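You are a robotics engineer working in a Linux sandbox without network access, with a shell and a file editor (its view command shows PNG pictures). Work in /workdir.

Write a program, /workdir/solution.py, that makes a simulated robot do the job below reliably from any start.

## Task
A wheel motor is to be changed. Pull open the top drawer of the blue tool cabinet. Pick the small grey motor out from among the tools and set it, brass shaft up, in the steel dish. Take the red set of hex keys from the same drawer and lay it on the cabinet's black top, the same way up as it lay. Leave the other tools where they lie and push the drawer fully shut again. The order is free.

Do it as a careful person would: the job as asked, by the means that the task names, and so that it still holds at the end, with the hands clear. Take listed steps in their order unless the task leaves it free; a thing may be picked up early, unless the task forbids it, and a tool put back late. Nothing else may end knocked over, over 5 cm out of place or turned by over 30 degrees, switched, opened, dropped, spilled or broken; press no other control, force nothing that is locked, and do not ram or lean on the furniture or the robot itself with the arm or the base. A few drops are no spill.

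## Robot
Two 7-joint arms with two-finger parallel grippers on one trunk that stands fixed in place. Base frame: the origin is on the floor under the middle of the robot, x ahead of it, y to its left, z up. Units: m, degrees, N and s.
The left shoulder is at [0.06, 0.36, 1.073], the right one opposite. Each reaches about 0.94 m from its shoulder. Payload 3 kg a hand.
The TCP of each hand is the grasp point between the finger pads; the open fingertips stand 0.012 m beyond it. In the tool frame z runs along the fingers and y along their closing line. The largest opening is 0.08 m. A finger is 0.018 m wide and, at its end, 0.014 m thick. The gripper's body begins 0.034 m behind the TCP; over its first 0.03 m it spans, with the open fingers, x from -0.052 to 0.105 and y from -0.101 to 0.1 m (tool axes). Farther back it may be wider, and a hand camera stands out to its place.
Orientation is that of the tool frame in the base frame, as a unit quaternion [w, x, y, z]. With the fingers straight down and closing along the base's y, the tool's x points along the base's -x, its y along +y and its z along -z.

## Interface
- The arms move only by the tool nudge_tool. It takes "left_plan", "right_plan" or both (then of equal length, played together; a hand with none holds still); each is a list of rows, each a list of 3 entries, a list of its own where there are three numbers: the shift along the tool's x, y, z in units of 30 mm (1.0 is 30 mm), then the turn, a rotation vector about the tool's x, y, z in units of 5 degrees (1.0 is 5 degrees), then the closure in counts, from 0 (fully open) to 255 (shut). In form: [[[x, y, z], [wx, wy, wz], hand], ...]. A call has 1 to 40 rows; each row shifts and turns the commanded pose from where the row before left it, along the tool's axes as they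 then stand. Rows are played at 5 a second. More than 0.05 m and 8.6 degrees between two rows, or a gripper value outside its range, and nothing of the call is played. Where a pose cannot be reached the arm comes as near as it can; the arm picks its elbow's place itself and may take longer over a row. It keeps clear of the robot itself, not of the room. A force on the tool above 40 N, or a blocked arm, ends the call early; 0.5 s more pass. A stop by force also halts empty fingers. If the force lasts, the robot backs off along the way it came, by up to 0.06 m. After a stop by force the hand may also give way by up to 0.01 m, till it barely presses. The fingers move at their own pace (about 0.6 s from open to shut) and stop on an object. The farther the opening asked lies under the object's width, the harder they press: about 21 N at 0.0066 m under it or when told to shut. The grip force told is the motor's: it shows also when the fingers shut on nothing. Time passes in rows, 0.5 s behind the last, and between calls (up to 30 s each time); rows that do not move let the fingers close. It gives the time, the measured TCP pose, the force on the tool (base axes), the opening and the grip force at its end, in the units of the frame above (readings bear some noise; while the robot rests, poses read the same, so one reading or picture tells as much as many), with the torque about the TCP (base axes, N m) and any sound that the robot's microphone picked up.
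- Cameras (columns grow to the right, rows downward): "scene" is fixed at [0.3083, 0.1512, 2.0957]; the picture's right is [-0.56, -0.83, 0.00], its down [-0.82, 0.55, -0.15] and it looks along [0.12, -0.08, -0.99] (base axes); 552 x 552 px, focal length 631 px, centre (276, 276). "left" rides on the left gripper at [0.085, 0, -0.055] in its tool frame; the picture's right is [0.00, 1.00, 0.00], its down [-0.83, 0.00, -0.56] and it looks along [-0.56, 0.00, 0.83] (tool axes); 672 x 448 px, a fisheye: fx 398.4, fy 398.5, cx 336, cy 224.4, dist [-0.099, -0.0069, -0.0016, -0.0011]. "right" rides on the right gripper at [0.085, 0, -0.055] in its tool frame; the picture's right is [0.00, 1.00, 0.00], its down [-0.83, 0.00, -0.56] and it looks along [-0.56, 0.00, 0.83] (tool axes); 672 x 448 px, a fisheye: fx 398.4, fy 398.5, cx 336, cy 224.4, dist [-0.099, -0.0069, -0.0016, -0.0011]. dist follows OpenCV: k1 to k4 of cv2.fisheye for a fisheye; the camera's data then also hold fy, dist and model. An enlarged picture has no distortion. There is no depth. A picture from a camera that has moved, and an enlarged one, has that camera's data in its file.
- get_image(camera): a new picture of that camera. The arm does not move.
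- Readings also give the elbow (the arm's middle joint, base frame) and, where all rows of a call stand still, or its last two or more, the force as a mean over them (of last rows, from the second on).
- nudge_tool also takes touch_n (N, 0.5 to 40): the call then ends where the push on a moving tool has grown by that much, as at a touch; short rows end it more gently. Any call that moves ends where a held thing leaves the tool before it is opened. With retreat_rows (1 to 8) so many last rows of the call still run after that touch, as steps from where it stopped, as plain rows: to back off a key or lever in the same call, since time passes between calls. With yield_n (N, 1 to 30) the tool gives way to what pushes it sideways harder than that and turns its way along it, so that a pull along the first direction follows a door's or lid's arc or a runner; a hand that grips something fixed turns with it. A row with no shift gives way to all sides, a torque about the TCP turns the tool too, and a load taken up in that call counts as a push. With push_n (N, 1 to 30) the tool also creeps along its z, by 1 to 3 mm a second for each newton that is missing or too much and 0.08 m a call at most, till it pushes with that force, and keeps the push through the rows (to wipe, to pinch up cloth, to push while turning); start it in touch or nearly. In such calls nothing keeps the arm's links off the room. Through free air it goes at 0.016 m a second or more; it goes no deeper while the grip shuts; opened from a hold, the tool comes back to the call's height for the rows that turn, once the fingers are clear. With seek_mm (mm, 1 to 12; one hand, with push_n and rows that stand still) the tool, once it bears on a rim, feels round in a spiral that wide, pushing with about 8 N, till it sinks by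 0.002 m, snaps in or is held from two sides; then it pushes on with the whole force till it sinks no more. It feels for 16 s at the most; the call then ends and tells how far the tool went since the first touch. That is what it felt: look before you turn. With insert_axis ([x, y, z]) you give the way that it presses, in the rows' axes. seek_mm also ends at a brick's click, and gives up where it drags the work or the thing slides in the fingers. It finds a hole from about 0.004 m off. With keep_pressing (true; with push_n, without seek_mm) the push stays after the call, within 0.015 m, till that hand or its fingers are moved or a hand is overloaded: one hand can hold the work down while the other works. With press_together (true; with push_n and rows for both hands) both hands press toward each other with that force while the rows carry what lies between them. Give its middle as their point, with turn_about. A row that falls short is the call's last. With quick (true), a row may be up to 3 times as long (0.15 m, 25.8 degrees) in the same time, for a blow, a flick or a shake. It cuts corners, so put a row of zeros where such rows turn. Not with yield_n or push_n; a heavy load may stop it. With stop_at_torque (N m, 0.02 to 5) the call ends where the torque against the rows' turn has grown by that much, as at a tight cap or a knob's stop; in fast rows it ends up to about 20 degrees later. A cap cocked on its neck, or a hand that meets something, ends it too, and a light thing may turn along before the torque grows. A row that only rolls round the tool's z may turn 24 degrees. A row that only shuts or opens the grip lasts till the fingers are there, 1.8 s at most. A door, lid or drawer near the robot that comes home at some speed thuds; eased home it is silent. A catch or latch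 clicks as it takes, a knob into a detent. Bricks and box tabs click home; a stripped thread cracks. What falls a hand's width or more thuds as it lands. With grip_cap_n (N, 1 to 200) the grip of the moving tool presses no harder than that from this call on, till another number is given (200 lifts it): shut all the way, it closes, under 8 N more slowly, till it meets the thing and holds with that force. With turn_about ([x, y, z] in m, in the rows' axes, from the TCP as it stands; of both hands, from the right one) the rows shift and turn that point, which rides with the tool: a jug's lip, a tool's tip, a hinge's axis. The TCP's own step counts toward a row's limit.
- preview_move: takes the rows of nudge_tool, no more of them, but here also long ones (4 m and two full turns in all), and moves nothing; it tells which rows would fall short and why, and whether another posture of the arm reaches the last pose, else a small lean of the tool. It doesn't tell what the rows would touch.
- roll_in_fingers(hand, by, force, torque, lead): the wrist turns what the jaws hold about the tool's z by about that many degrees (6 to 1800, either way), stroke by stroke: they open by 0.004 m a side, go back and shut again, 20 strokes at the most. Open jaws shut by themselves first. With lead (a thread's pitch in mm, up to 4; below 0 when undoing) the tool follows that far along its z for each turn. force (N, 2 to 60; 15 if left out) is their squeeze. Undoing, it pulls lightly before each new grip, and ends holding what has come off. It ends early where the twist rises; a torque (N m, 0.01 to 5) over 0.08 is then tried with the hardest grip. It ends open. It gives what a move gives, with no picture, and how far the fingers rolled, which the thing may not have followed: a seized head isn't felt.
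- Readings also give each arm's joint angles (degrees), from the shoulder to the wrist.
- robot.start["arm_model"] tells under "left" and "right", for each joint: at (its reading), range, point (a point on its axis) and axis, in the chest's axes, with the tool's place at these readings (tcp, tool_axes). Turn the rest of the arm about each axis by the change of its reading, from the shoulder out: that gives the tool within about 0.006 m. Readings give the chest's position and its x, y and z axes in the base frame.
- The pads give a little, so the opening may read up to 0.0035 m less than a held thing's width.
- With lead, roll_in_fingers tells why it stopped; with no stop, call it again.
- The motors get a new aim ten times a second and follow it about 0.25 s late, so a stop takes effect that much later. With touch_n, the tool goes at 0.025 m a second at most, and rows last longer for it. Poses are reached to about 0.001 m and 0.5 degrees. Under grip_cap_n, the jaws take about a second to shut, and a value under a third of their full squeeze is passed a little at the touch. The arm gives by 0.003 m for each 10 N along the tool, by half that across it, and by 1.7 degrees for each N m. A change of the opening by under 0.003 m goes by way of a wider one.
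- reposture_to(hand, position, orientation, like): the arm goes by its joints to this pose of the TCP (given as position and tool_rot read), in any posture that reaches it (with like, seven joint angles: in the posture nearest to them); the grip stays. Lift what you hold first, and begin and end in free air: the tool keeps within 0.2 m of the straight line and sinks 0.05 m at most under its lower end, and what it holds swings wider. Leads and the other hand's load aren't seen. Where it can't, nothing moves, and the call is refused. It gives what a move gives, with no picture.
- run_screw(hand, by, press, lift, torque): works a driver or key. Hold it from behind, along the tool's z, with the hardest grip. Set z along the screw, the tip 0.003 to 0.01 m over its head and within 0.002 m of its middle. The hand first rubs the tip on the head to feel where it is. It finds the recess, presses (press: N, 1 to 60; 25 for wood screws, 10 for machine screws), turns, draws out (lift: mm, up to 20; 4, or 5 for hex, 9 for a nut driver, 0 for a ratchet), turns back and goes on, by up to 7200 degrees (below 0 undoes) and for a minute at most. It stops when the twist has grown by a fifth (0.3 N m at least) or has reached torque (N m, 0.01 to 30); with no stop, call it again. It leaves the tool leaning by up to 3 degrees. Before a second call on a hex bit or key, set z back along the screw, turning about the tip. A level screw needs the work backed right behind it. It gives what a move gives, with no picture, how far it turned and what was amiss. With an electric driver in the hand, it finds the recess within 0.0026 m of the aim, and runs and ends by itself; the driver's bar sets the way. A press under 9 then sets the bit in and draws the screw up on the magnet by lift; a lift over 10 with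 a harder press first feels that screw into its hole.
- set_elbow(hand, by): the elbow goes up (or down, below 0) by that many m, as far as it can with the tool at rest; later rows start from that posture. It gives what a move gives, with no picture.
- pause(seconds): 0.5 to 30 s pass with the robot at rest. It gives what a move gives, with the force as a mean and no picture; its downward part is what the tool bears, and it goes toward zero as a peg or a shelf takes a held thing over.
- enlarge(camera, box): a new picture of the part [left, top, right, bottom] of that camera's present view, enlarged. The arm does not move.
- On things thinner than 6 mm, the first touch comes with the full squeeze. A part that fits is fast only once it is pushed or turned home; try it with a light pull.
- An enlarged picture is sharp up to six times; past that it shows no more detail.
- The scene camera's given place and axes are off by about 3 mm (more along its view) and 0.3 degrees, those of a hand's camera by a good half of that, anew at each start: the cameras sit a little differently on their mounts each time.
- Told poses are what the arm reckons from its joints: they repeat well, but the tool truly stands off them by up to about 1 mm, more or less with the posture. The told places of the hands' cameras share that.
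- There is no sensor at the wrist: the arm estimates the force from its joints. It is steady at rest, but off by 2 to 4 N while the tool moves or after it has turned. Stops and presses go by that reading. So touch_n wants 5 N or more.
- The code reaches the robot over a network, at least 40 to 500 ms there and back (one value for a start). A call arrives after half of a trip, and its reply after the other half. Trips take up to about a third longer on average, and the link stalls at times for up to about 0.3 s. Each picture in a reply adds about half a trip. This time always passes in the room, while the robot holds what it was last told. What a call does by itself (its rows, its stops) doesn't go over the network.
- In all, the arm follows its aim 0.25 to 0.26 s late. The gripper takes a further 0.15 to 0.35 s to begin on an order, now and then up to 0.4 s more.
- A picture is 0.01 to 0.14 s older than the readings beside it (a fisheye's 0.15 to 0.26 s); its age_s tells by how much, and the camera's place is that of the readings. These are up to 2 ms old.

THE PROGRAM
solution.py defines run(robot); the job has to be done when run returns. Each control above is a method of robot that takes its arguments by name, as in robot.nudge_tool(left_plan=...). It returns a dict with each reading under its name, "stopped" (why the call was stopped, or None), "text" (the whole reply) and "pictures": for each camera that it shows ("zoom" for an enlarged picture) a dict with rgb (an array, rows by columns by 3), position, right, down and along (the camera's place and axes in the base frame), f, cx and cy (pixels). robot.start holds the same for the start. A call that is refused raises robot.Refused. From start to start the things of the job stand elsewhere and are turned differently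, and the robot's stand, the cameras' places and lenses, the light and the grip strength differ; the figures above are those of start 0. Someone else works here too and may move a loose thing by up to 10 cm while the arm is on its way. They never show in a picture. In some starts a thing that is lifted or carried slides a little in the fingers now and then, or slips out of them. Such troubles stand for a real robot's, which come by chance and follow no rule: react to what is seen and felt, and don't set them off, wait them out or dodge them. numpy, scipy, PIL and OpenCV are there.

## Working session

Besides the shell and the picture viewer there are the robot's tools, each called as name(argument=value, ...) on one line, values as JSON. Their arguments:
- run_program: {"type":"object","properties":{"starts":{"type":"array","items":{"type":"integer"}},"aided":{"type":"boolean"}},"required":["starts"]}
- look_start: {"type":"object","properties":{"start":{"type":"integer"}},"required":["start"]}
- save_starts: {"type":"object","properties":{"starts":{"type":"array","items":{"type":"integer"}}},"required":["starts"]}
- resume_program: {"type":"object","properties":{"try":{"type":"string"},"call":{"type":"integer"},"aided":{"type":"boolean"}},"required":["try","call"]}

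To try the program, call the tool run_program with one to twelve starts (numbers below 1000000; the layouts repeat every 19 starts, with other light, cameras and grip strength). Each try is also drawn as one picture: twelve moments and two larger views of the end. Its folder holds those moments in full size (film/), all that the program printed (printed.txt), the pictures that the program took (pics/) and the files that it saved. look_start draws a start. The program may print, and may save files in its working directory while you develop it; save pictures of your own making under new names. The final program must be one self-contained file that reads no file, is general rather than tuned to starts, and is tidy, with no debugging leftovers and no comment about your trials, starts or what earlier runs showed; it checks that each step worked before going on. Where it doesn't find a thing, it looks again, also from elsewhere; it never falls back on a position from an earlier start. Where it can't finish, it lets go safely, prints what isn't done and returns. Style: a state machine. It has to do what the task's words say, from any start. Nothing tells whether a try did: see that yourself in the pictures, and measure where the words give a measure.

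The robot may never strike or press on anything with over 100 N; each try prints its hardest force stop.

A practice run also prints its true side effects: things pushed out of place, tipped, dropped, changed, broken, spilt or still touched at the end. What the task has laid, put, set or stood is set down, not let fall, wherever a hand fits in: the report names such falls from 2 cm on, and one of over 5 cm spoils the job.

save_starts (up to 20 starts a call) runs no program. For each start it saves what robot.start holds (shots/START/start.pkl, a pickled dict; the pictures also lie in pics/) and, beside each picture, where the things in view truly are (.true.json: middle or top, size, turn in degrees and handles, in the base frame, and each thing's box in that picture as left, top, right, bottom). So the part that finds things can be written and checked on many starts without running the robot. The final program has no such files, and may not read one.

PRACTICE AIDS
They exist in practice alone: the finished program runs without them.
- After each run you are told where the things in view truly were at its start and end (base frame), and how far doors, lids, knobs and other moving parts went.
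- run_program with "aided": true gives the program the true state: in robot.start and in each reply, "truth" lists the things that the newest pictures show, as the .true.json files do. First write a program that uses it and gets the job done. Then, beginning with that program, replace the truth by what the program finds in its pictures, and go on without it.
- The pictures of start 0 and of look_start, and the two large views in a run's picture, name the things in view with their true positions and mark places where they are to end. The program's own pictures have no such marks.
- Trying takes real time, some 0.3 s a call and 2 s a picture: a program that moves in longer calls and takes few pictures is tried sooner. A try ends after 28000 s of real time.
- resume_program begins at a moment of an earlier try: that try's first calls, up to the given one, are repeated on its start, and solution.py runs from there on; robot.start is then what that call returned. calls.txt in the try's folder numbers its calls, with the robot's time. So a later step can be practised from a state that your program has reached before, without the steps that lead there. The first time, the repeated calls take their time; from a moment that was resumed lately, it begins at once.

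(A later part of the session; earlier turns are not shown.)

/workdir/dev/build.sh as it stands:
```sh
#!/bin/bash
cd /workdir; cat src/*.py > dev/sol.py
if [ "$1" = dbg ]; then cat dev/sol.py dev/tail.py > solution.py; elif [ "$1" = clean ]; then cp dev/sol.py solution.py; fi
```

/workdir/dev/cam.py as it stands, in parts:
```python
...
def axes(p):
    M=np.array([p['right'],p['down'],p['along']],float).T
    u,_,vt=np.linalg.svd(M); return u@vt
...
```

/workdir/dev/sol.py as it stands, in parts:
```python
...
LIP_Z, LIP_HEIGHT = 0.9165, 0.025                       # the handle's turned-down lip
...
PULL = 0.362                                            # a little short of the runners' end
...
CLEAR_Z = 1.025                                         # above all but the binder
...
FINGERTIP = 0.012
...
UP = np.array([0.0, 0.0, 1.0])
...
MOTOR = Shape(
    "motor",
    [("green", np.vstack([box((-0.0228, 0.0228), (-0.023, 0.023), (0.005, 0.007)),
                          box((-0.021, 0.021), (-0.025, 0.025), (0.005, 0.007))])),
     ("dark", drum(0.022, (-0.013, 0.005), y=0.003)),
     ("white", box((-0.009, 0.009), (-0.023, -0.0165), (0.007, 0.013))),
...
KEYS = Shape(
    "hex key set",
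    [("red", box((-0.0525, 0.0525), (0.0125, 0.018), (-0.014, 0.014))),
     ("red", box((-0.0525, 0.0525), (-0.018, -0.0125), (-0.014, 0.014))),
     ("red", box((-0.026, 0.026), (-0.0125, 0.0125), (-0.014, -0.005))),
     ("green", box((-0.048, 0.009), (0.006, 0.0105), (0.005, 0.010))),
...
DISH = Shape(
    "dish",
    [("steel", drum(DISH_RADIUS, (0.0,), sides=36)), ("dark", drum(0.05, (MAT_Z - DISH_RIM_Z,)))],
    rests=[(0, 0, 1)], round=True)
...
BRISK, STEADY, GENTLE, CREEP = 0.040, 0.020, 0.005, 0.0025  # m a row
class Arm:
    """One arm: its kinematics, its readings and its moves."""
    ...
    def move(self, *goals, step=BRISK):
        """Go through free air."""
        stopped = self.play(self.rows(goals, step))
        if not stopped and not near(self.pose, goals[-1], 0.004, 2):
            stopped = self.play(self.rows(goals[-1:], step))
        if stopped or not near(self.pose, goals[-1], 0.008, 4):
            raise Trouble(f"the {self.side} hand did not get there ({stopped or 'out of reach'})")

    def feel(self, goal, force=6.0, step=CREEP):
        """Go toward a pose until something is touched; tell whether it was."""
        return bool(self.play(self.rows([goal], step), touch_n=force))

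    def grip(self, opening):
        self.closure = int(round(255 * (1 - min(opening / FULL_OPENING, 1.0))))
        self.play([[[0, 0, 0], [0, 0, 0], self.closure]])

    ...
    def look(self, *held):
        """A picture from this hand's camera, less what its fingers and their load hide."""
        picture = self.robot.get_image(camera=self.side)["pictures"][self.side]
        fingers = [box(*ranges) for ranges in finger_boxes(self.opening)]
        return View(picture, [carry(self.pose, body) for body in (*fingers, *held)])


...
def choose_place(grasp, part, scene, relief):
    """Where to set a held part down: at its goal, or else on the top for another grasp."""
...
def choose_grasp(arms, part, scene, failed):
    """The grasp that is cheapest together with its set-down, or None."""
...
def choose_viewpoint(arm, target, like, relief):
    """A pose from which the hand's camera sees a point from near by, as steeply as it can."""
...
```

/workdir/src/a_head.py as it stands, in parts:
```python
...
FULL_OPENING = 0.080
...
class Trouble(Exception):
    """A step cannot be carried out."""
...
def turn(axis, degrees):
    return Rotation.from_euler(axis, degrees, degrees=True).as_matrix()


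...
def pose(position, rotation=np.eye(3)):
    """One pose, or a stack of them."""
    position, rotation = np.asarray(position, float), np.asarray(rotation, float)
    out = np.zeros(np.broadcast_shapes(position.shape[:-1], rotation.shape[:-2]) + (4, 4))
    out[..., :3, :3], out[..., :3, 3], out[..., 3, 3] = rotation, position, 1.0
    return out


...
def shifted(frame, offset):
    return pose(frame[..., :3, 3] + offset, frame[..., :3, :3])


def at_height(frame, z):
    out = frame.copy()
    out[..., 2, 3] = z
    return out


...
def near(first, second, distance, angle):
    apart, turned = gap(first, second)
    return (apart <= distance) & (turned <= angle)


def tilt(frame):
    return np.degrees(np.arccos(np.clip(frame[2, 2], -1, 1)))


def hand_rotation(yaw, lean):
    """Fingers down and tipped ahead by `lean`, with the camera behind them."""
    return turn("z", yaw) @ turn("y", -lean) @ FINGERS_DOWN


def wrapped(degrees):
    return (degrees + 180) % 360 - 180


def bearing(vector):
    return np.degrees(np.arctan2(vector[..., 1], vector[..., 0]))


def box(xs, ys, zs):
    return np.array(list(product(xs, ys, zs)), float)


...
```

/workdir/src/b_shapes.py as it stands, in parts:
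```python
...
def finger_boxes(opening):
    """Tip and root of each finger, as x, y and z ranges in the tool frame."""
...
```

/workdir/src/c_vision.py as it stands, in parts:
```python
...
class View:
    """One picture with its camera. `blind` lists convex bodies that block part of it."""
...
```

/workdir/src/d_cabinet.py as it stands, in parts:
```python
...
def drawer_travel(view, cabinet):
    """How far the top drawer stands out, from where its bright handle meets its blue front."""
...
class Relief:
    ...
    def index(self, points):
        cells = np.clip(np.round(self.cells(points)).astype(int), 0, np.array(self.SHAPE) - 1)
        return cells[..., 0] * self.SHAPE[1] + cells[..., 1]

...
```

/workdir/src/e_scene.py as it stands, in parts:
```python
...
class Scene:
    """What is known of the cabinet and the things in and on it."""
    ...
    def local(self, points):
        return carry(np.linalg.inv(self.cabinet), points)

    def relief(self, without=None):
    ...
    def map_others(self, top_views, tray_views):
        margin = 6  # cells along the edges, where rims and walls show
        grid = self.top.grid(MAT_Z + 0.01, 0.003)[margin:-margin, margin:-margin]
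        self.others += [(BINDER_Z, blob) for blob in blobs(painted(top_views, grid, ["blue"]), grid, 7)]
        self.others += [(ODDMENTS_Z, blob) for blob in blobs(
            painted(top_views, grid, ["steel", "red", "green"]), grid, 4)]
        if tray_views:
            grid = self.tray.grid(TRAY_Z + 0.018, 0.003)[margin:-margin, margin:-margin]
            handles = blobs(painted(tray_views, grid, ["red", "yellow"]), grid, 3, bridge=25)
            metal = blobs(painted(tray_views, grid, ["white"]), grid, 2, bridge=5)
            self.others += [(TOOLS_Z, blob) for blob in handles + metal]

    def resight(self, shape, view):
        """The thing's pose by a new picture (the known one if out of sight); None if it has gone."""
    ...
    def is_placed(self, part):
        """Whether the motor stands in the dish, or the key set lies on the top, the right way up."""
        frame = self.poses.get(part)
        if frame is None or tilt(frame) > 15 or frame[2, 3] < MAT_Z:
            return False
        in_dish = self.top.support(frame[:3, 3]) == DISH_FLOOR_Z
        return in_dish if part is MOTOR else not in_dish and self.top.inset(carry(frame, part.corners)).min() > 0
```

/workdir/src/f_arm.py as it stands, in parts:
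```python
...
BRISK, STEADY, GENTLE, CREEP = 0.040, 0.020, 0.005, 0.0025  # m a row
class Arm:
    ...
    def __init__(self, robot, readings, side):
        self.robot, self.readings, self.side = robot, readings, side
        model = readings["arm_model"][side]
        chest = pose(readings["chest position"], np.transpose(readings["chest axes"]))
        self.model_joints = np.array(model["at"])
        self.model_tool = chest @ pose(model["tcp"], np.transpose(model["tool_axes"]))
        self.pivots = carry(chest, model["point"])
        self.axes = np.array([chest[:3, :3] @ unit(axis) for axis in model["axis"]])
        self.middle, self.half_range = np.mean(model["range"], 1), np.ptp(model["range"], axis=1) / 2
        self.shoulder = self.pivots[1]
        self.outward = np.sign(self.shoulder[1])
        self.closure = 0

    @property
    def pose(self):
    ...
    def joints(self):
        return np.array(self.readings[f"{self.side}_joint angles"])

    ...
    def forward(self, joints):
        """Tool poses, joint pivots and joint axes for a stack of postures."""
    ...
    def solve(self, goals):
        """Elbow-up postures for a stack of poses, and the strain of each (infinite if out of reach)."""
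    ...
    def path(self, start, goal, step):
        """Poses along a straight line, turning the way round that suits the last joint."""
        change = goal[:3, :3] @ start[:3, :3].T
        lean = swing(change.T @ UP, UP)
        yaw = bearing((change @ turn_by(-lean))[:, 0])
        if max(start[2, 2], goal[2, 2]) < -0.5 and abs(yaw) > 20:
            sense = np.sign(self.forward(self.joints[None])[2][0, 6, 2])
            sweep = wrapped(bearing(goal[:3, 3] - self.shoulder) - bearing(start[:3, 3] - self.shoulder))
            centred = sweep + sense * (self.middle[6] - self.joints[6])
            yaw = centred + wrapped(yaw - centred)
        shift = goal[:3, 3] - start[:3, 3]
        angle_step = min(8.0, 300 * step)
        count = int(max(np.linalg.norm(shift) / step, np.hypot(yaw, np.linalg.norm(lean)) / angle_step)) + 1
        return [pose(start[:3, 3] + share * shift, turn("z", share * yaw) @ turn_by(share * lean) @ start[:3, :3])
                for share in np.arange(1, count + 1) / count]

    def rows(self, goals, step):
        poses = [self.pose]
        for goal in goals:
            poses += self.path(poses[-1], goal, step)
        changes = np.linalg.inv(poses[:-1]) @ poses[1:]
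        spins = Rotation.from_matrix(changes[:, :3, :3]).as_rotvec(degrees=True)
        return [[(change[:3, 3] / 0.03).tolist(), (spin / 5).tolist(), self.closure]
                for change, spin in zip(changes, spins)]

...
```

View /workdir/dev/m.png

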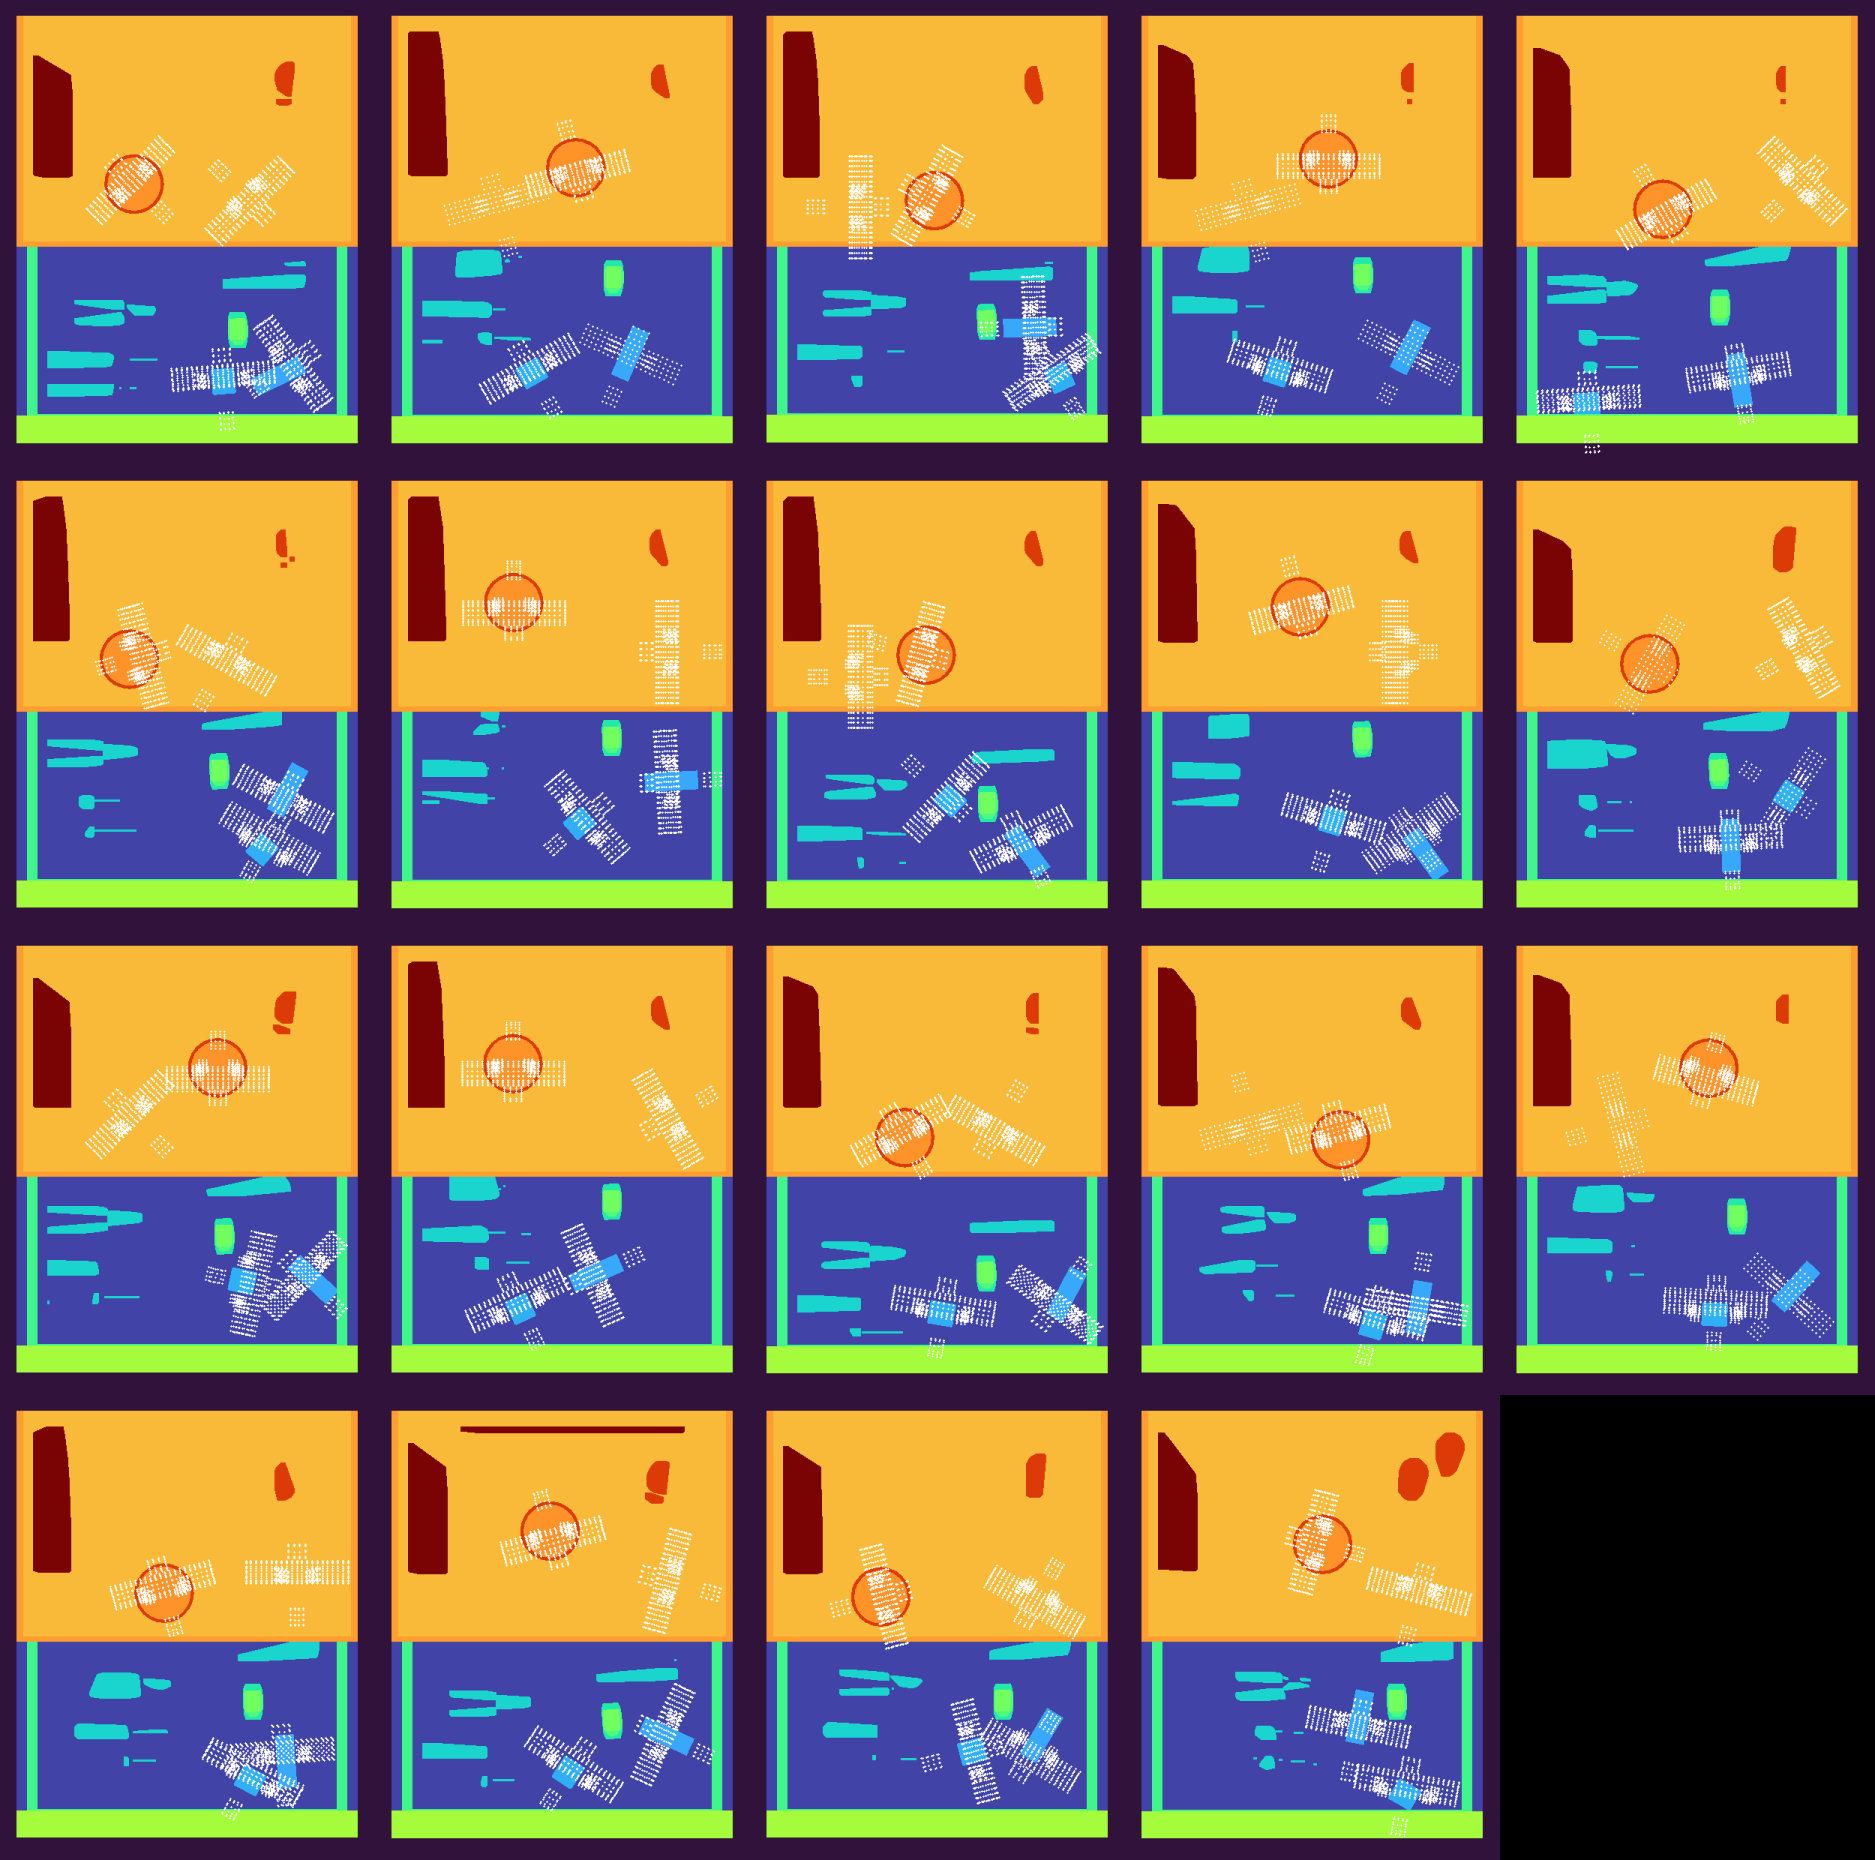

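```bash
cd /workdir && cat > dev/sub.py <<'EOF'
def sub(path, old, new):
    path='/workdir/'+path
    s=open(path).read(); assert s.count(old)==1,(path,old,s.count(old)); open(path,'w').write(s.replace(old,new))
def between(path, a, b, new):
    path='/workdir/'+path
    s=open(path).read(); assert s.count(a)==1,(path,a,s.count(a)); i=s.index(a); j=s.index(b,i) if b else len(s)
    open(path,'w').write(s[:i]+new+s[j:])
EOF
cat > src/h_job.py <<'EOF'


# ---------------------------------------------------------------- the job

class State(Enum):
    FIND_CABINET = auto()
    FEEL_HANDLE = auto()
    OPEN_DRAWER = auto()
    SURVEY = auto()
    CHOOSE = auto()
    INSPECT = auto()
    GRASP = auto()
    LIFT = auto()
    CARRY = auto()
    SET_DOWN = auto()
    RELEASE = auto()
    SHUT_DRAWER = auto()
    CHECK = auto()
    RECOVER = auto()
    FINISH = auto()


class Job:
    """Each state is the method of its name; it checks its own work and returns the next state."""

    def __init__(self, robot):
        self.robot = robot
        readings = dict(robot.start)
        self.arms = [Arm(robot, readings, side) for side in ("right", "left")]
        self.arm = self.arms[0]     # the one at work; the other is parked
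        self.scene = None
        self.part = self.grasp = self.place = None
        self.holding = False
        self.failed_grasps = []
        self.tries = Counter()

    def run(self):
        state = State.FIND_CABINET
        while state is not None:
            self.tries[state] += 1
            try:
                state = getattr(self, state.name.lower())()
            except (Trouble, self.robot.Refused) as trouble:
                print(f"{state.name}: {trouble}")
                state = None if state is State.FINISH else State.RECOVER

    # ---- shared moves

    def park(self, arm):
        arm.move(pose(arm.shoulder + [0.22, 0.30 * arm.outward, 0.2], hand_rotation(55 * arm.outward, 0)))

    def use(self, arm):
        if arm is not self.arm:
            self.park(self.arm)
            self.arm = arm

    def rise(self, z):
        if self.arm.pose[2, 3] < z - 0.005:
            self.arm.move(at_height(self.arm.pose, z), step=STEADY)

    def overlook(self, u, v, z, lean):
        """Take a picture from high over the cabinet."""
        self.arm.closure = 0
        self.arm.move(self.scene.cabinet @ pose([u, v, z], hand_rotation(0, lean)))
        return self.arm.look()

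    def at_handle(self, u, z=LIP_Z):
        """The hand level before the handle's lip, one finger above the other."""
        v = np.clip(self.scene.local(self.arm.shoulder)[1] - 0.48 * self.arm.outward, -0.2, 0.2)
        return self.scene.cabinet @ pose([u, v, z], turn("y", -85) @ hand_rotation(-90 * self.arm.outward, 0))

    def go_before_handle(self, opening):
        self.use(self.arms[0])
        self.arm.grip(opening)
        u = -self.scene.travel - 0.035
        self.arm.move(self.at_handle(u, 1.12))
        self.arm.move(self.at_handle(u), step=STEADY)

    def leave_handle(self):
        u = self.scene.local(self.arm.pose[:3, 3])[0] - 0.03
        self.arm.move(self.at_handle(u), step=GENTLE)
        self.arm.move(self.at_handle(u, 1.14))

    def fingertip_u(self):
        return self.scene.local(carry(self.arm.pose, FINGERTIP * UP))[0]

    def look_past_load(self):
        return self.arm.look(carry(self.grasp.hold, self.part.corners))

    def check_hold(self):
        if self.arm.opening < self.grasp.width - 0.012:
            self.holding = False
            raise Trouble(f"the {self.part.name} is not in the hand")

    # ---- states

    def find_cabinet(self):
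        self.park(self.arms[1])
        for x, y in ((0.50, 0.06), (0.40, -0.08), (0.40, 0.18), (0.60, -0.05)):
            self.arm.move(pose([x, y, 1.27], hand_rotation(0, 5)))
            cabinet = find_cabinet(self.arm.look())
            if cabinet is not None:
                self.scene = Scene(cabinet)
                return State.FEEL_HANDLE
        raise Trouble("the cabinet is not to be seen")

    def feel_handle(self):
        self.go_before_handle(0.0)
        if not self.arm.feel(self.at_handle(0.005), force=7, step=0.0015):
            raise Trouble("the handle is not where it was seen")
        self.scene.cabinet = self.scene.cabinet @ pose([self.fingertip_u(), 0, 0])
        self.arm.move(self.at_handle(-0.035), step=GENTLE)
        self.arm.grip(0.06)
        return State.OPEN_DRAWER

    def open_drawer(self):
        arm, scene = self.arm, self.scene
        if not near(arm.pose, self.at_handle(-scene.travel - 0.035), 0.01, 5):
            self.go_before_handle(0.06)
        arm.move(self.at_handle(0.003 - scene.travel), step=STEADY)
        arm.grip(0.0)
        if abs(arm.opening - LIP_HEIGHT) > 0.006:
            raise Trouble("the fingers did not get the handle")
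        start = self.fingertip_u()
        arm.move(self.at_handle(0.003 - PULL), step=0.012)
        if abs(arm.opening - LIP_HEIGHT) > 0.006:
            raise Trouble("the handle slipped from the fingers")
        scene.travel += start - self.fingertip_u()
        arm.grip(0.06)
        self.leave_handle()
        return State.SURVEY

    def survey(self):
        scene = self.scene
        self.rise(1.14)
        for shift in (0.0, 0.06, -0.06):
            side = self.arm.outward
            tray_views = [self.overlook(-0.15 + shift, v * side, 1.2, -20) for v in (-0.04, 0.14)]
            top_views = [self.overlook(-0.03, (0.06 + shift) * side, 1.25, 15)]
            scene.survey(top_views, tray_views)
            if all(shape in scene.poses for shape in (DISH, MOTOR, KEYS)):
                break
        return State.CHOOSE

    def choose(self):
        scene = self.scene
        for part in (MOTOR, KEYS):
            if part in scene.poses and not scene.is_placed(part) and self.tries[part] < 8:
                self.grasp = choose_grasp(self.arms, part, scene, self.failed_grasps)
                if self.grasp is not None:
                    self.part = part
                    self.tries[part] += 1
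                    return State.INSPECT
        return State.SHUT_DRAWER

    def inspect(self):
        scene, part = self.scene, self.part
        self.use(self.grasp.arm)
        viewpoint = choose_viewpoint(self.arm, scene.poses[part][:3, 3], self.grasp.tool, scene.relief())
        self.arm.move(at_height(viewpoint, max(viewpoint[2, 3], 1.12)), viewpoint)
        view = self.arm.look()
        frame = scene.resight(part, view)
        if frame is None:
            return State.SURVEY
        scene.poses[part] = frame
        self.grasp = choose_grasp([self.arm], part, scene, self.failed_grasps)
        return State.SURVEY if self.grasp is None else State.GRASP

    def grasp_(self):
        arm, scene, part, grasp = self.arm, self.scene, self.part, self.grasp
        above = shifted(grasp.tool, 0.11 * UP)
        arm.move(at_height(above, max(above[2, 3], CLEAR_Z)), shifted(grasp.tool, 0.06 * UP))
        frame = scene.resight(part, arm.look())
        if frame is None or not near(frame, scene.poses[part], 0.008, 10):
            return State.SURVEY
        arm.grip(grasp.opening)
        self.failed_grasps.append(grasp.tool)
        arm.feel(grasp.tool, step=0.004)
        if not near(arm.pose, grasp.tool, 0.004, 3):
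            raise Trouble(f"something is in the way to the {part.name}")
        arm.grip(0.0)
        self.holding = True
        self.check_hold()
        self.failed_grasps.pop()
        return State.LIFT

    def lift(self):
        arm = self.arm
        arm.move(shifted(arm.pose, 0.03 * UP), step=GENTLE)
        self.check_hold()
        self.rise(CLEAR_Z + 0.025)
        self.check_hold()
        return State.CARRY

    def carry(self):
        arm, scene, part = self.arm, self.scene, self.part
        self.place = choose_place(self.grasp, part, scene, scene.relief(without=part))
        above = shifted(self.place.tool, 0.08 * UP)
        u = scene.local(above[:3, 3])[0]
        arm.move(shifted(above, -u * scene.cabinet[:3, 0]), above, step=STEADY)
        self.check_hold()
        view = self.look_past_load()
        if part is MOTOR:
            frame = scene.resight(DISH, view)
            if frame is None:
                raise Trouble("the dish has gone")
            scene.poses[DISH] = frame
            self.place = choose_place(self.grasp, part, scene, scene.relief(without=part))
        return State.SET_DOWN

    def set_down(self):
        arm = self.arm
        arm.move(shifted(self.place.tool, 0.045 * UP), step=STEADY)
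        self.look_past_load()
        if not arm.feel(shifted(self.place.tool, -0.012 * UP)):
            raise Trouble(f"the {self.part.name} met nothing to stand on")
        return State.RELEASE

    def release(self):
        arm = self.arm
        arm.grip(arm.opening + 0.012)
        self.holding = False
        arm.move(shifted(arm.pose, 0.05 * UP), step=GENTLE)
        self.rise(1.14)
        u = self.scene.local(arm.pose[:3, 3])[0]
        arm.move(shifted(arm.pose, -u * self.scene.cabinet[:3, 0]))
        return State.SURVEY

    def shut_drawer(self):
        self.go_before_handle(0.0)
        arm = self.arm
        arm.feel(self.at_handle(0.0), force=22, step=GENTLE)
        self.scene.travel = -self.fingertip_u()
        self.leave_handle()
        return State.CHECK

    def check(self):
        view = self.overlook(-0.08, 0.06 * self.arm.outward, 1.25, 5)
        self.scene.survey([view], [])
        print(self.scene.travel, drawer_travel(view, self.scene.cabinet), [self.scene.is_placed(part) for part in (MOTOR, KEYS)])
        return State.FINISH

    def recover(self):
        if self.tries[State.RECOVER] > 3:
            return None
        self.arm.look()
        if self.holding and self.arm.opening > 0.02:
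            return None
        self.holding = False
        self.rise(1.14)
        return State.SURVEY

    def finish(self):
        self.park(self.arm)


def run(robot):
    Job(robot).run()
EOF
sed -i 's/    GRASP = auto()/    TAKE = auto()/; s/State.GRASP/State.TAKE/; s/def grasp_(self)/def take(self)/' src/h_job.py
cat > dev/tail.py <<'EOF'


# ======== development harness
import pickle, time, traceback
np.set_printoptions(precision=3, suppress=True, linewidth=200)
NAMES = {"dish": "weighing dish", "motor": "spare wheel motor", "hex key set": "hex key set", "tape measure": "tape measure"}
TRUTH = {}
class Proxy:
    def __init__(s, robot):
        s._r = robot; s.Refused = robot.Refused; s.n = 0
        s.start = {k: v for k, v in robot.start.items() if k != "truth"}
        s.last = dict(s.start); s.note(robot.start)
    def note(s, r):
        for t in r.get("truth") or []:
            old = TRUTH.get(t["name"]); TRUTH[t["name"]] = t
            if "tilt" in t and old and (np.linalg.norm(np.subtract(old["centre"], t["centre"])) > 0.0025 or abs(old["tilt"] - t["tilt"]) > 2):
                print("        TRUE", t["name"], old["centre"], "->", t["centre"], "yaw", t["yaw"], "tilt", t["tilt"])
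    def __getattr__(s, name):
        f = getattr(s._r, name)
        def call(**k):
            r = f(**k); s.n += 1
            s.last.update({a: b for a, b in r.items() if a not in ("pictures", "truth", "text")})
            if name in ("get_image", "enlarge"):
                print("    #%d" % s.n, name, k)
                pickle.dump(dict(r, readings=dict(s.last), known=dict(TRUTH)), open("p%03d.pkl" % s.n, "wb"))
            elif name == "preview_move":
                print("    #%d" % s.n, name, r["text"][:300])
            else:
                h = k.get("hand") or ("left" if "left_plan" in k else "right")
                w, x, y, z = r[h + "_tool_rot"]; R = Rotation.from_quat([x, y, z, w]).as_matrix()
                print("    #%d %.0fs %s %s n%d%s" % (s.n, r["time_s"], name[:5], h[0], len(k.get(h + "_plan", [])), " T%g" % k["touch_n"] if "touch_n" in k else ""),
                      r[h + "_position"], "ypr %.0f %.0f %.0f" % (wrapped(bearing(R[:, 1]) - 90), np.degrees(np.arcsin(-R[2, 0])), np.degrees(np.arcsin(R[2, 1]))),
                      "F", r[h + "_contact_force"], "op", r[h + "_opening"], r[h + "_grip_force"], "J", [int(round(a)) for a in r[h + "_joint angles"]],
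                      ("STOP " + r["stopped"][:200]) if r["stopped"] else "", [(a, b) for a, b in r.items() if "sound" in a or "heard" in a] or "")
            s.note(r)
            return {a: b for a, b in r.items() if a != "truth"}
        return call

def errs(scene):
    out = []
    for shape, frame in scene.poses.items():
        t = TRUTH.get(NAMES[shape.name])
        if t: out.append("%s %s %.0f t%.0f/%d" % (shape.name[:4], np.round((frame[:2, 3] - t["centre"][:2]) * 1000), 0 if shape.round else wrapped(bearing(frame[:3, 0]) - t["yaw"]), tilt(frame), t["tilt"]))
        else: out.append("%s at %s t%.0f" % (shape.name[:4], frame[:3, 3], tilt(frame)))
    return " | ".join(out)

def traced(name):
    f = getattr(Job, name)
    def g(self):
        print("==", name); t0 = time.process_time()
        r = f(self)
        if name in ("survey", "inspect", "carry", "check"): print("  seen:", errs(self.scene), "cpu %.1f" % (time.process_time() - t0))
        if name in ("choose", "inspect") and self.grasp: print("  grasp:", self.part and self.part.name, self.grasp.arm.side, "cost %.1f" % self.grasp.cost, self.grasp.tool[:3, 3], "w", self.grasp.width, "op %.3f" % self.grasp.opening, "hold", self.grasp.hold[:3, 3])
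        if name == "carry" and self.place: print("  place:", self.place.tool[:3, 3], "cost %.1f" % self.place.cost)
        if name in ("find_cabinet", "feel_handle", "open_drawer", "survey", "shut_drawer") and "top tool cabinet drawer" in TRUTH:
            d = TRUTH["top tool cabinet drawer"]
            print("  cabinet err", np.round((self.scene.cabinet[:2, 3] - d["handles"][0][:2] - [d["now"], 0]) * 1000, 1), "yaw %.2f" % bearing(self.scene.cabinet[:3, 0]), "travel %.4f" % self.scene.travel, d["now"])
        return r
    setattr(Job, name, g)
for _s in State: traced(_s.name.lower())
_resight = settle_level
def run(robot):
    try:
        Job(Proxy(robot)).run()
    except Exception:
        print("CRASH", traceback.format_exc())
EOF
sed -i 's/\["blue"\]), grid, 7)/["blue"]), grid, 10)/' src/e_scene.py
dev/build.sh dbg; python -c "import solution"
```

```text
(no output)
```

run_program(starts=[0], aided=true)

```text
start 0: the program ran to its end; ended at 53 s after 22 calls; force stops 0; side effects: none; picture: runs/011_start0/film.png
truly, at the start (base frame, m): top tool cabinet drawer middle [0.761, 0.1, 0.872], slid to 0.0 (shut 0.0, open 0.375); weigh dish top [0.755, 0.209, 0.971], turned -173.0 degrees; tool cabinet top top [0.86, 0.1, 0.96], turned -90.0 degrees; weighing dish middle [0.755, 0.209, 0.977], turned -173.0 degrees; ring binder middle [0.92, 0.38, 1.119], turned -90.0 degrees
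truly, at the end (base frame, m): top tool cabinet drawer middle [0.401, 0.1, 0.872], slid to 0.3602 (shut 0.0, open 0.375); spare wheel motor middle [0.36, 0.029, 0.865], turned -84.0 degrees; weigh dish top [0.755, 0.209, 0.971], turned -173.0 degrees; hex key set middle [0.369, -0.077, 0.866], turned 116.0 degrees; tool cabinet top top [0.86, 0.1, 0.96], turned -90.0 degrees
truly, parts that move: top tool cabinet drawer slides from 0 (shut) to 375 (open) mm: 0 at the start, 0 to 360.2 on the way, 360.2 at the end; second tool cabinet drawer slides from 0 (shut) to 375 (open) mm: 0 at the start, 0 to 0 on the way, 0 at the end; third tool cabinet drawer slides from 0 (shut) to 375 (open) mm: 0 at the start, 0 to 0 on the way, 0 at the end; fourth tool cabinet drawer slides from 0 (shut) to 375 (open) mm: 0 at the start, 0 to 0 on the way, 0 at the end; motor shaft turns from 0 (shut) to 360 (open) degrees: -0 at the start, -0 to -0 on the way, -0 at the end
121, 71, 59]  
  cabinet err [-3.7 -1.5] yaw -0.24 travel 0.0000 -0.0
== open_drawer
    #10 23s nudge r n2 [0.5971, 0.1178, 0.9162] ypr 90 -0 -85 F [-0.2, 0.1, -0.8] op 0.06 0.0 J [44, 38, 9, 107, -122, 69, 57]  
    #11 24s nudge r n1 [0.5975, 0.1176, 0.9167] ypr 90 -0 -85 F [-0.2, -0.4, 2.1] op 0.0251 20.7 J [44, 38, 9, 107, -122, 69, 57]  
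    #12 31s nudge r n31 [0.2371, 0.1175, 0.9165] ypr 89 0 -85 F [2.1, -1.9, -3.3] op 0.0251 21.4 J [67, 27, 27, 130, -92, 98, 65]  
    #13 33s nudge r n1 [0.237, 0.1175, 0.9165] ypr 90 -0 -85 F [-0.2, 0.2, 0.1] op 0.06 0.0 J [67, 28, 27, 130, -92, 98, 65]  
    #14 35s nudge r n7 [0.2056, 0.1208, 0.9181] ypr 87 0 -84 F [0.3, 0.0, 0.6] op 0.06 0.0 J [68, 27, 29, 130, -89, 98, 66]  
    #15 37s nudge r n6 [0.2069, 0.1198, 1.1399] ypr 92 -0 -85 F [-0.1, 0.2, 0.7] op 0.06 0.1 J [64, -3, 33, 132, -80, 92, 39]  
  cabinet err [-3.9 -1.5] yaw -0.24 travel 0.3604 0.3602
== survey
    #16 41s nudge r n18 [0.4455, 0.1397, 1.2001] ypr -0 -20 0 F [-6.3, -0.2, 8.5] op 0.0802 0.0 J [33, 26, 20, 64, 8, 103, 54]  
    #17 get_image {'camera': 'right'}
    #18 43s nudge r n5 [0.4441, -0.0416, 1.1989] ypr 0 -20 0 F [-5.4, -0.2, 8.2] op 0.0802 0.1 J [21, -1, 14, 99, 12, 98, 34]  
    #19 get_image {'camera': 'right'}
    #20 45s nudge r n5 [0.5641, 0.04, 1.25] ypr -0 15 -0 F [-4.6, -1.1, 8.0] op 0.0802 0.1 J [26, 9, 17, 85, -13, 76, 45]  
    #21 get_image {'camera': 'right'}
  seen: dish [-1. -2.] 0 t0/0 | hex  [-0. -1.] 0 t0/0 | moto [ 1. -1.] -1 t0/0 | tape [-1. -0.] 1 t0/1 cpu 1.8
  cabinet err [-3.9 -1.5] yaw -0.24 travel 0.3604 0.3602
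== choose
  grasp: motor left cost 1.3 [0.364 0.028 0.877] w 0.0455 op 0.060 hold [ 0.001 -0.     0.012]
== inspect
    #22 53s nudge r n19 [0.2815, -0.6616, 1.2732] ypr -55 -0 0 F [-3.7, -2.5, 12.1] op 0.0802 0.1 J [-4, -40, -32, 119, -20, 97, 23]  
CRASH Traceback (most recent call last):
  File "solution.py", line 1291, in run
    Job(Proxy(robot)).run()
    ~~~~~~~~~~~~~~~~~~~~~^^
  File "solution.py", line 1011, in run
    state = getattr(self, state.name.lower())()
  File "solution.py", line 1278, in g
    r = f(self)
  File "solution.py", line 1128, in inspect
    viewpoint = choose_viewpoint(self.arm, scene.poses[part][:3, 3], self.grasp.tool, scene.relief())
  File "solution.py", line 962, in choose_viewpoint
    yaws, slants = box(range(0, 360, 15), (0, 20, 40, 50)).T
                   ~~~^^^^^^^^^^^^^^^^^^^^^^^^^^^^^^^^^^^^
TypeError: box() missing 1 required positional argument: 'zs'
```

```bash
cd /workdir && head -16 runs/011_start0/printed.txt; wc -l src/*
```

```text
== find_cabinet
    #1 3s nudge l n13 [0.2786, 0.6607, 1.2725] ypr 55 0 0 F [-2.3, -2.6, 0.1] op 0.0802 0.0 J [-20, -36, -23, 120, -13, 94, 15]  
    #2 5s nudge r n5 [0.4997, 0.0602, 1.2697] ypr -0 5 -0 F [0.3, -1.3, -0.5] op 0.0802 0.0 J [31, 8, 15, 80, -6, 89, 47]  
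    #3 get_image {'camera': 'right'}
  cabinet err [ 0.3 -1.6] yaw -0.24 travel 0.0000 0.0
== feel_handle
    #4 7s nudge r n1 [0.4997, 0.0603, 1.27] ypr -0 5 0 F [-0.1, -1.3, 0.1] op 0.0 15.6 J [31, 8, 15, 80, -6, 88, 46]  
    #5 11s nudge r n16 [0.563, 0.118, 1.1204] ypr 92 -0 -85 F [5.8, -1.2, -8.3] op 0.0 16.1 J [43, 14, 11, 114, -111, 60, 40]  
    #6 14s nudge r n11 [0.5626, 0.118, 0.915] ypr 89 0 -85 F [5.3, 0.0, -8.5] op 0.0 15.7 J [46, 36, 10, 112, -120, 71, 58]  
    #7 18s nudge r n28 T7 [0.5824, 0.118, 0.9169] ypr 89 0 -85 F [-0.2, 0.4, -1.1] op 0.0 15.4 J [45, 37, 9, 109, -121, 70, 58] STOP stopped in row 18 (right hand): the force on the tool changed by as much as was asked; the commanded pose now lies on the row's line, as far along as the tool got 
    #8 20s nudge r n5 [0.5593, 0.1182, 0.9157] ypr 92 -0 -85 F [-0.5, 1.1, -0.7] op 0.0 15.3 J [46, 35, 10, 112, -121, 72, 59]  
    #9 22s nudge r n1 [0.5598, 0.1178, 0.9161] ypr 91 -0 -85 F [-0.1, 1.4, -0.7] op 0.06 0.1 J [46, 35, 10, 112, -121, 71, 59]  
  cabinet err [-3.7 -1.5] yaw -0.24 travel 0.0000 -0.0
== open_drawer
    #10 23s nudge r n2 [0.5971, 0.1178, 0.9162] ypr 90 -0 -85 F [-0.2, 0.1, -0.8] op 0.06 0.0 J [44, 38, 9, 107, -122, 69, 57]  
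    #11 24s nudge r n1 [0.5975, 0.1176, 0.9167] ypr 90 -0 -85 F [-0.2, -0.4, 2.1] op 0.0251 20.7 J [44, 38, 9, 107, -122, 69, 57]  
  137 src/a_head.py
  107 src/b_shapes.py
  190 src/c_vision.py
  164 src/d_cabinet.py
  100 src/e_scene.py
  130 src/f_arm.py
  141 src/g_plan.py
  258 src/h_job.py
 1227 total
```

```bash
cd /workdir && python - <<'EOF'
import sys;sys.path.insert(0,'dev')
from sub import *
sub('src/a_head.py','''def box(xs, ys, zs):
    return np.array(list(product(xs, ys, zs)), float)''','''def box(*values):
    return np.array(list(product(*values)), float)''')
sub('src/f_arm.py','''        self.closure = 0

''','''        self.aim, self.closure = self.pose, 0   # as last commanded

''')
between('src/f_arm.py','    def rows(self',None,'''    def follow(self, goals, step, **options):
        """Go through these poses in straight lines; tell why that was stopped, or None."""
        poses = [self.aim]
        for goal in goals:
            poses += self.path(poses[-1], goal, step)
        changes = np.linalg.inv(poses[:-1]) @ poses[1:]
        spins = Rotation.from_matrix(changes[:, :3, :3]).as_rotvec(degrees=True)
        rows = [[(change[:3, 3] / 0.03).tolist(), (spin / 5).tolist(), self.closure]
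                for change, spin in zip(changes, spins)]
        for first in range(0, len(rows), 40):
            self.readings.update(self.robot.nudge_tool(**{f"{self.side}_plan": rows[first:first + 40]}, **options))
            if self.readings["stopped"]:
                self.aim = self.pose
                return self.readings["stopped"]
        self.aim = poses[-1]
        return None

    def rest(self):
        """Let the arm come to a standstill in free air."""
        self.readings.update(self.robot.pause(seconds=0.5))
        self.aim = self.pose

    def move(self, *goals, step=BRISK):
        """Go through free air."""
        stopped = self.follow(goals, step)
        if not stopped and not near(self.pose, goals[-1], 0.008, 4):
            self.rest()
            stopped = self.follow(goals[-1:], step)
        if stopped or not near(self.pose, goals[-1], 0.008, 4):
            self.rest()
            raise Trouble(f"the {self.side} hand did not get there ({stopped or 'out of reach'})")

    def feel(self, goal, force=6.0, step=CREEP):
        """Go toward a pose until something is touched; tell whether it was."""
        return bool(self.follow([goal], step, touch_n=force))

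    def grip(self, opening):
        self.closure = int(round(255 * (1 - min(opening / FULL_OPENING, 1.0))))
        self.follow([self.aim], CREEP)

    def untwist(self, goal):
        """Go to a pose in free air by the joints, into the elbow-up posture."""
        x, y, z, w = Rotation.from_matrix(goal[:3, :3]).as_quat().tolist()
        self.readings.update(self.robot.reposture_to(
            hand=self.side, position=goal[:3, 3].tolist(), orientation=[w, x, y, z],
            like=self.solve(goal[None])[0][0].tolist()))
        self.rest()

    def look(self, *held):
        """A picture from this hand's camera, less what its fingers and their load hide."""
        self.rest()
        picture = self.robot.get_image(camera=self.side)["pictures"][self.side]
        fingers = [box(*ranges) for ranges in finger_boxes(self.opening)]
        return View(picture, [carry(self.pose, body) for body in (*fingers, *held)])
''')
sub('src/f_arm.py','''            sense = np.sign(self.forward(self.joints[None])[2][0, 6, 2])
            sweep = wrapped(bearing(goal[:3, 3] - self.shoulder) - bearing(start[:3, 3] - self.shoulder))
            centred = sweep + sense * (self.middle[6] - self.joints[6])
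            yaw = centred + wrapped(yaw - centred)
''','''            before, after = self.solve(np.array([start, goal]))[0]
            by_joints = (after - before)[[0, 6]] @ np.sign(self.axes[[0, 6], 2])
            yaw = by_joints + wrapped(yaw - by_joints)
''')
sub('src/h_job.py','pose([self.fingertip_u(), 0, 0])','pose([self.fingertip_u(), 0, 0])')
sub('src/h_job.py','carry(self.arm.pose, FINGERTIP * UP))[0]','carry(self.arm.pose, (FINGERTIP + 0.0035) * UP))[0]')
EOF
dev/build.sh dbg; python -c "import solution"
```

```text
(no output)
```

run_program(starts=[0], aided=true)

```text
start 0: the program ran to its end; ended at 228 s after 100 calls; force stops 0; side effects: none; picture: runs/012_start0/film.png
truly, at the start (base frame, m): top tool cabinet drawer middle [0.761, 0.1, 0.872], slid to 0.0 (shut 0.0, open 0.375); weigh dish top [0.755, 0.209, 0.971], turned -173.0 degrees; tool cabinet top top [0.86, 0.1, 0.96], turned -90.0 degrees; weighing dish middle [0.755, 0.209, 0.977], turned -173.0 degrees; ring binder middle [0.92, 0.38, 1.119], turned -90.0 degrees
truly, at the end (base frame, m): top tool cabinet drawer middle [0.761, 0.1, 0.872], slid to -0.0 (shut 0.0, open 0.375); spare wheel motor middle [0.76, 0.216, 0.984], turned -135.0 degrees; weigh dish top [0.755, 0.209, 0.971], turned -173.0 degrees; hex key set middle [0.751, 0.021, 0.974], turned 45.0 degrees; tool cabinet top top [0.86, 0.1, 0.96], turned -90.0 degrees
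truly, parts that move: top tool cabinet drawer slides from 0 (shut) to 375 (open) mm: 0 at the start, 0 to 361 on the way, -0 at the end; second tool cabinet drawer slides from 0 (shut) to 375 (open) mm: 0 at the start, 0 to 0 on the way, 0 at the end; third tool cabinet drawer slides from 0 (shut) to 375 (open) mm: 0 at the start, 0 to 0 on the way, 0 at the end; fourth tool cabinet drawer slides from 0 (shut) to 375 (open) mm: 0 at the start, 0 to 0 on the way, 0 at the end; motor shaft turns from 0 (shut) to 360 (open) degrees: 0 at the start, 0 to 0 on the way, 0 at the end
19, -20, 97, 23]  
    #91 193s nudge r n21 [0.2015, 0.1183, 1.1197] ypr 91 -0 -85 F [0.8, 1.3, 1.3] op 0.0 16.6 J [6, -37, 83, 135, -58, 62, 32]  
    #92 196s nudge r n11 [0.2011, 0.1175, 0.9159] ypr 91 -0 -85 F [1.3, 0.1, 0.1] op 0.0 16.4 J [47, 39, 54, 130, -98, 115, 65]  
    #93 205s nudge r n40 T22 [0.3969, 0.1179, 0.9165] ypr 91 -0 -85 F [-3.6, -0.4, 3.5] op 0.0 16.3 J [31, 35, 43, 128, -117, 96, 58]  
        TRUE cross screwdriver [0.342, 0.25, 0.867] -> [0.517, 0.25, 0.867] yaw -90.0 tilt 0
        TRUE flat screwdriver [0.402, 0.25, 0.867] -> [0.577, 0.25, 0.867] yaw -90.0 tilt 0
        TRUE tape measure [0.462, 0.0, 0.886] -> [0.637, 0.0, 0.886] yaw 180.0 tilt 1
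        TRUE pliers [0.494, 0.249, 0.86] -> [0.67, 0.249, 0.86] yaw -90.0 tilt 1
        TRUE torch [0.552, -0.05, 0.874] -> [0.727, -0.05, 0.874] yaw -90.0 tilt 0
    #94 214s nudge r n40 T22 [0.5827, 0.1176, 0.9153] ypr 91 -0 -85 F [-0.6, 1.0, -0.2] op 0.0 16.8 J [23, 42, 34, 111, -132, 80, 51] STOP stopped in row 40 (right hand): the force on the tool changed by as much as was asked; the commanded pose now lies on the row's line, as far along as the tool got [('heard', 'click')]
        TRUE cross screwdriver [0.517, 0.25, 0.867] -> [0.703, 0.25, 0.867] yaw -90.0 tilt 0
        TRUE flat screwdriver [0.577, 0.25, 0.867] -> [0.763, 0.25, 0.867] yaw -90.0 tilt 0
        TRUE tape measure [0.637, 0.0, 0.886] -> [0.824, 0.0, 0.886] yaw -180.0 tilt 1
        TRUE pliers [0.67, 0.249, 0.86] -> [0.856, 0.249, 0.86] yaw -90.0 tilt 1
        TRUE torch [0.727, -0.05, 0.874] -> [0.914, -0.05, 0.874] yaw -90.0 tilt 0
    #95 216s nudge r n7 [0.5536, 0.1183, 0.9167] ypr 91 -0 -85 F [0.5, -0.2, -0.3] op 0.0 16.6 J [24, 40, 35, 114, -129, 82, 53]  
    #96 218s nudge r n6 [0.5539, 0.1177, 1.1398] ypr 92 -0 -85 F [-0.5, -0.1, -0.2] op 0.0 16.4 J [15, 14, 43, 115, -113, 66, 36]  
  cabinet err [-0.  -3.1] yaw -0.23 travel -0.0001 -0.0
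== check
    #97 222s nudge r n16 [0.5193, 0.0372, 1.2494] ypr -1 5 0 F [-4.2, 0.0, 7.8] op 0.0794 0.1 J [-3, 10, 51, 84, -11, 86, 48]  
    #98 223s pause r n0 [0.5193, 0.0369, 1.2493] ypr -0 5 0 F [-4.2, 0.3, 7.7] op 0.0794 0.0 J [-3, 10, 51, 84, -11, 86, 48]  
    #99 get_image {'camera': 'right'}
-9.62892801358306e-05 0.001499999999999641 [False, np.True_]
  seen: hex  [ 1. -2.] -2 t0/0 | moto [11.  4.] -3 t0/0 cpu 0.3
== finish
    #100 228s nudge r n19 [0.2816, -0.6617, 1.2756] ypr -55 -0 0 F [-5.0, -1.4, 11.7] op 0.0794 0.1 J [-34, -33, -14, 119, -7, 93, 9]
```

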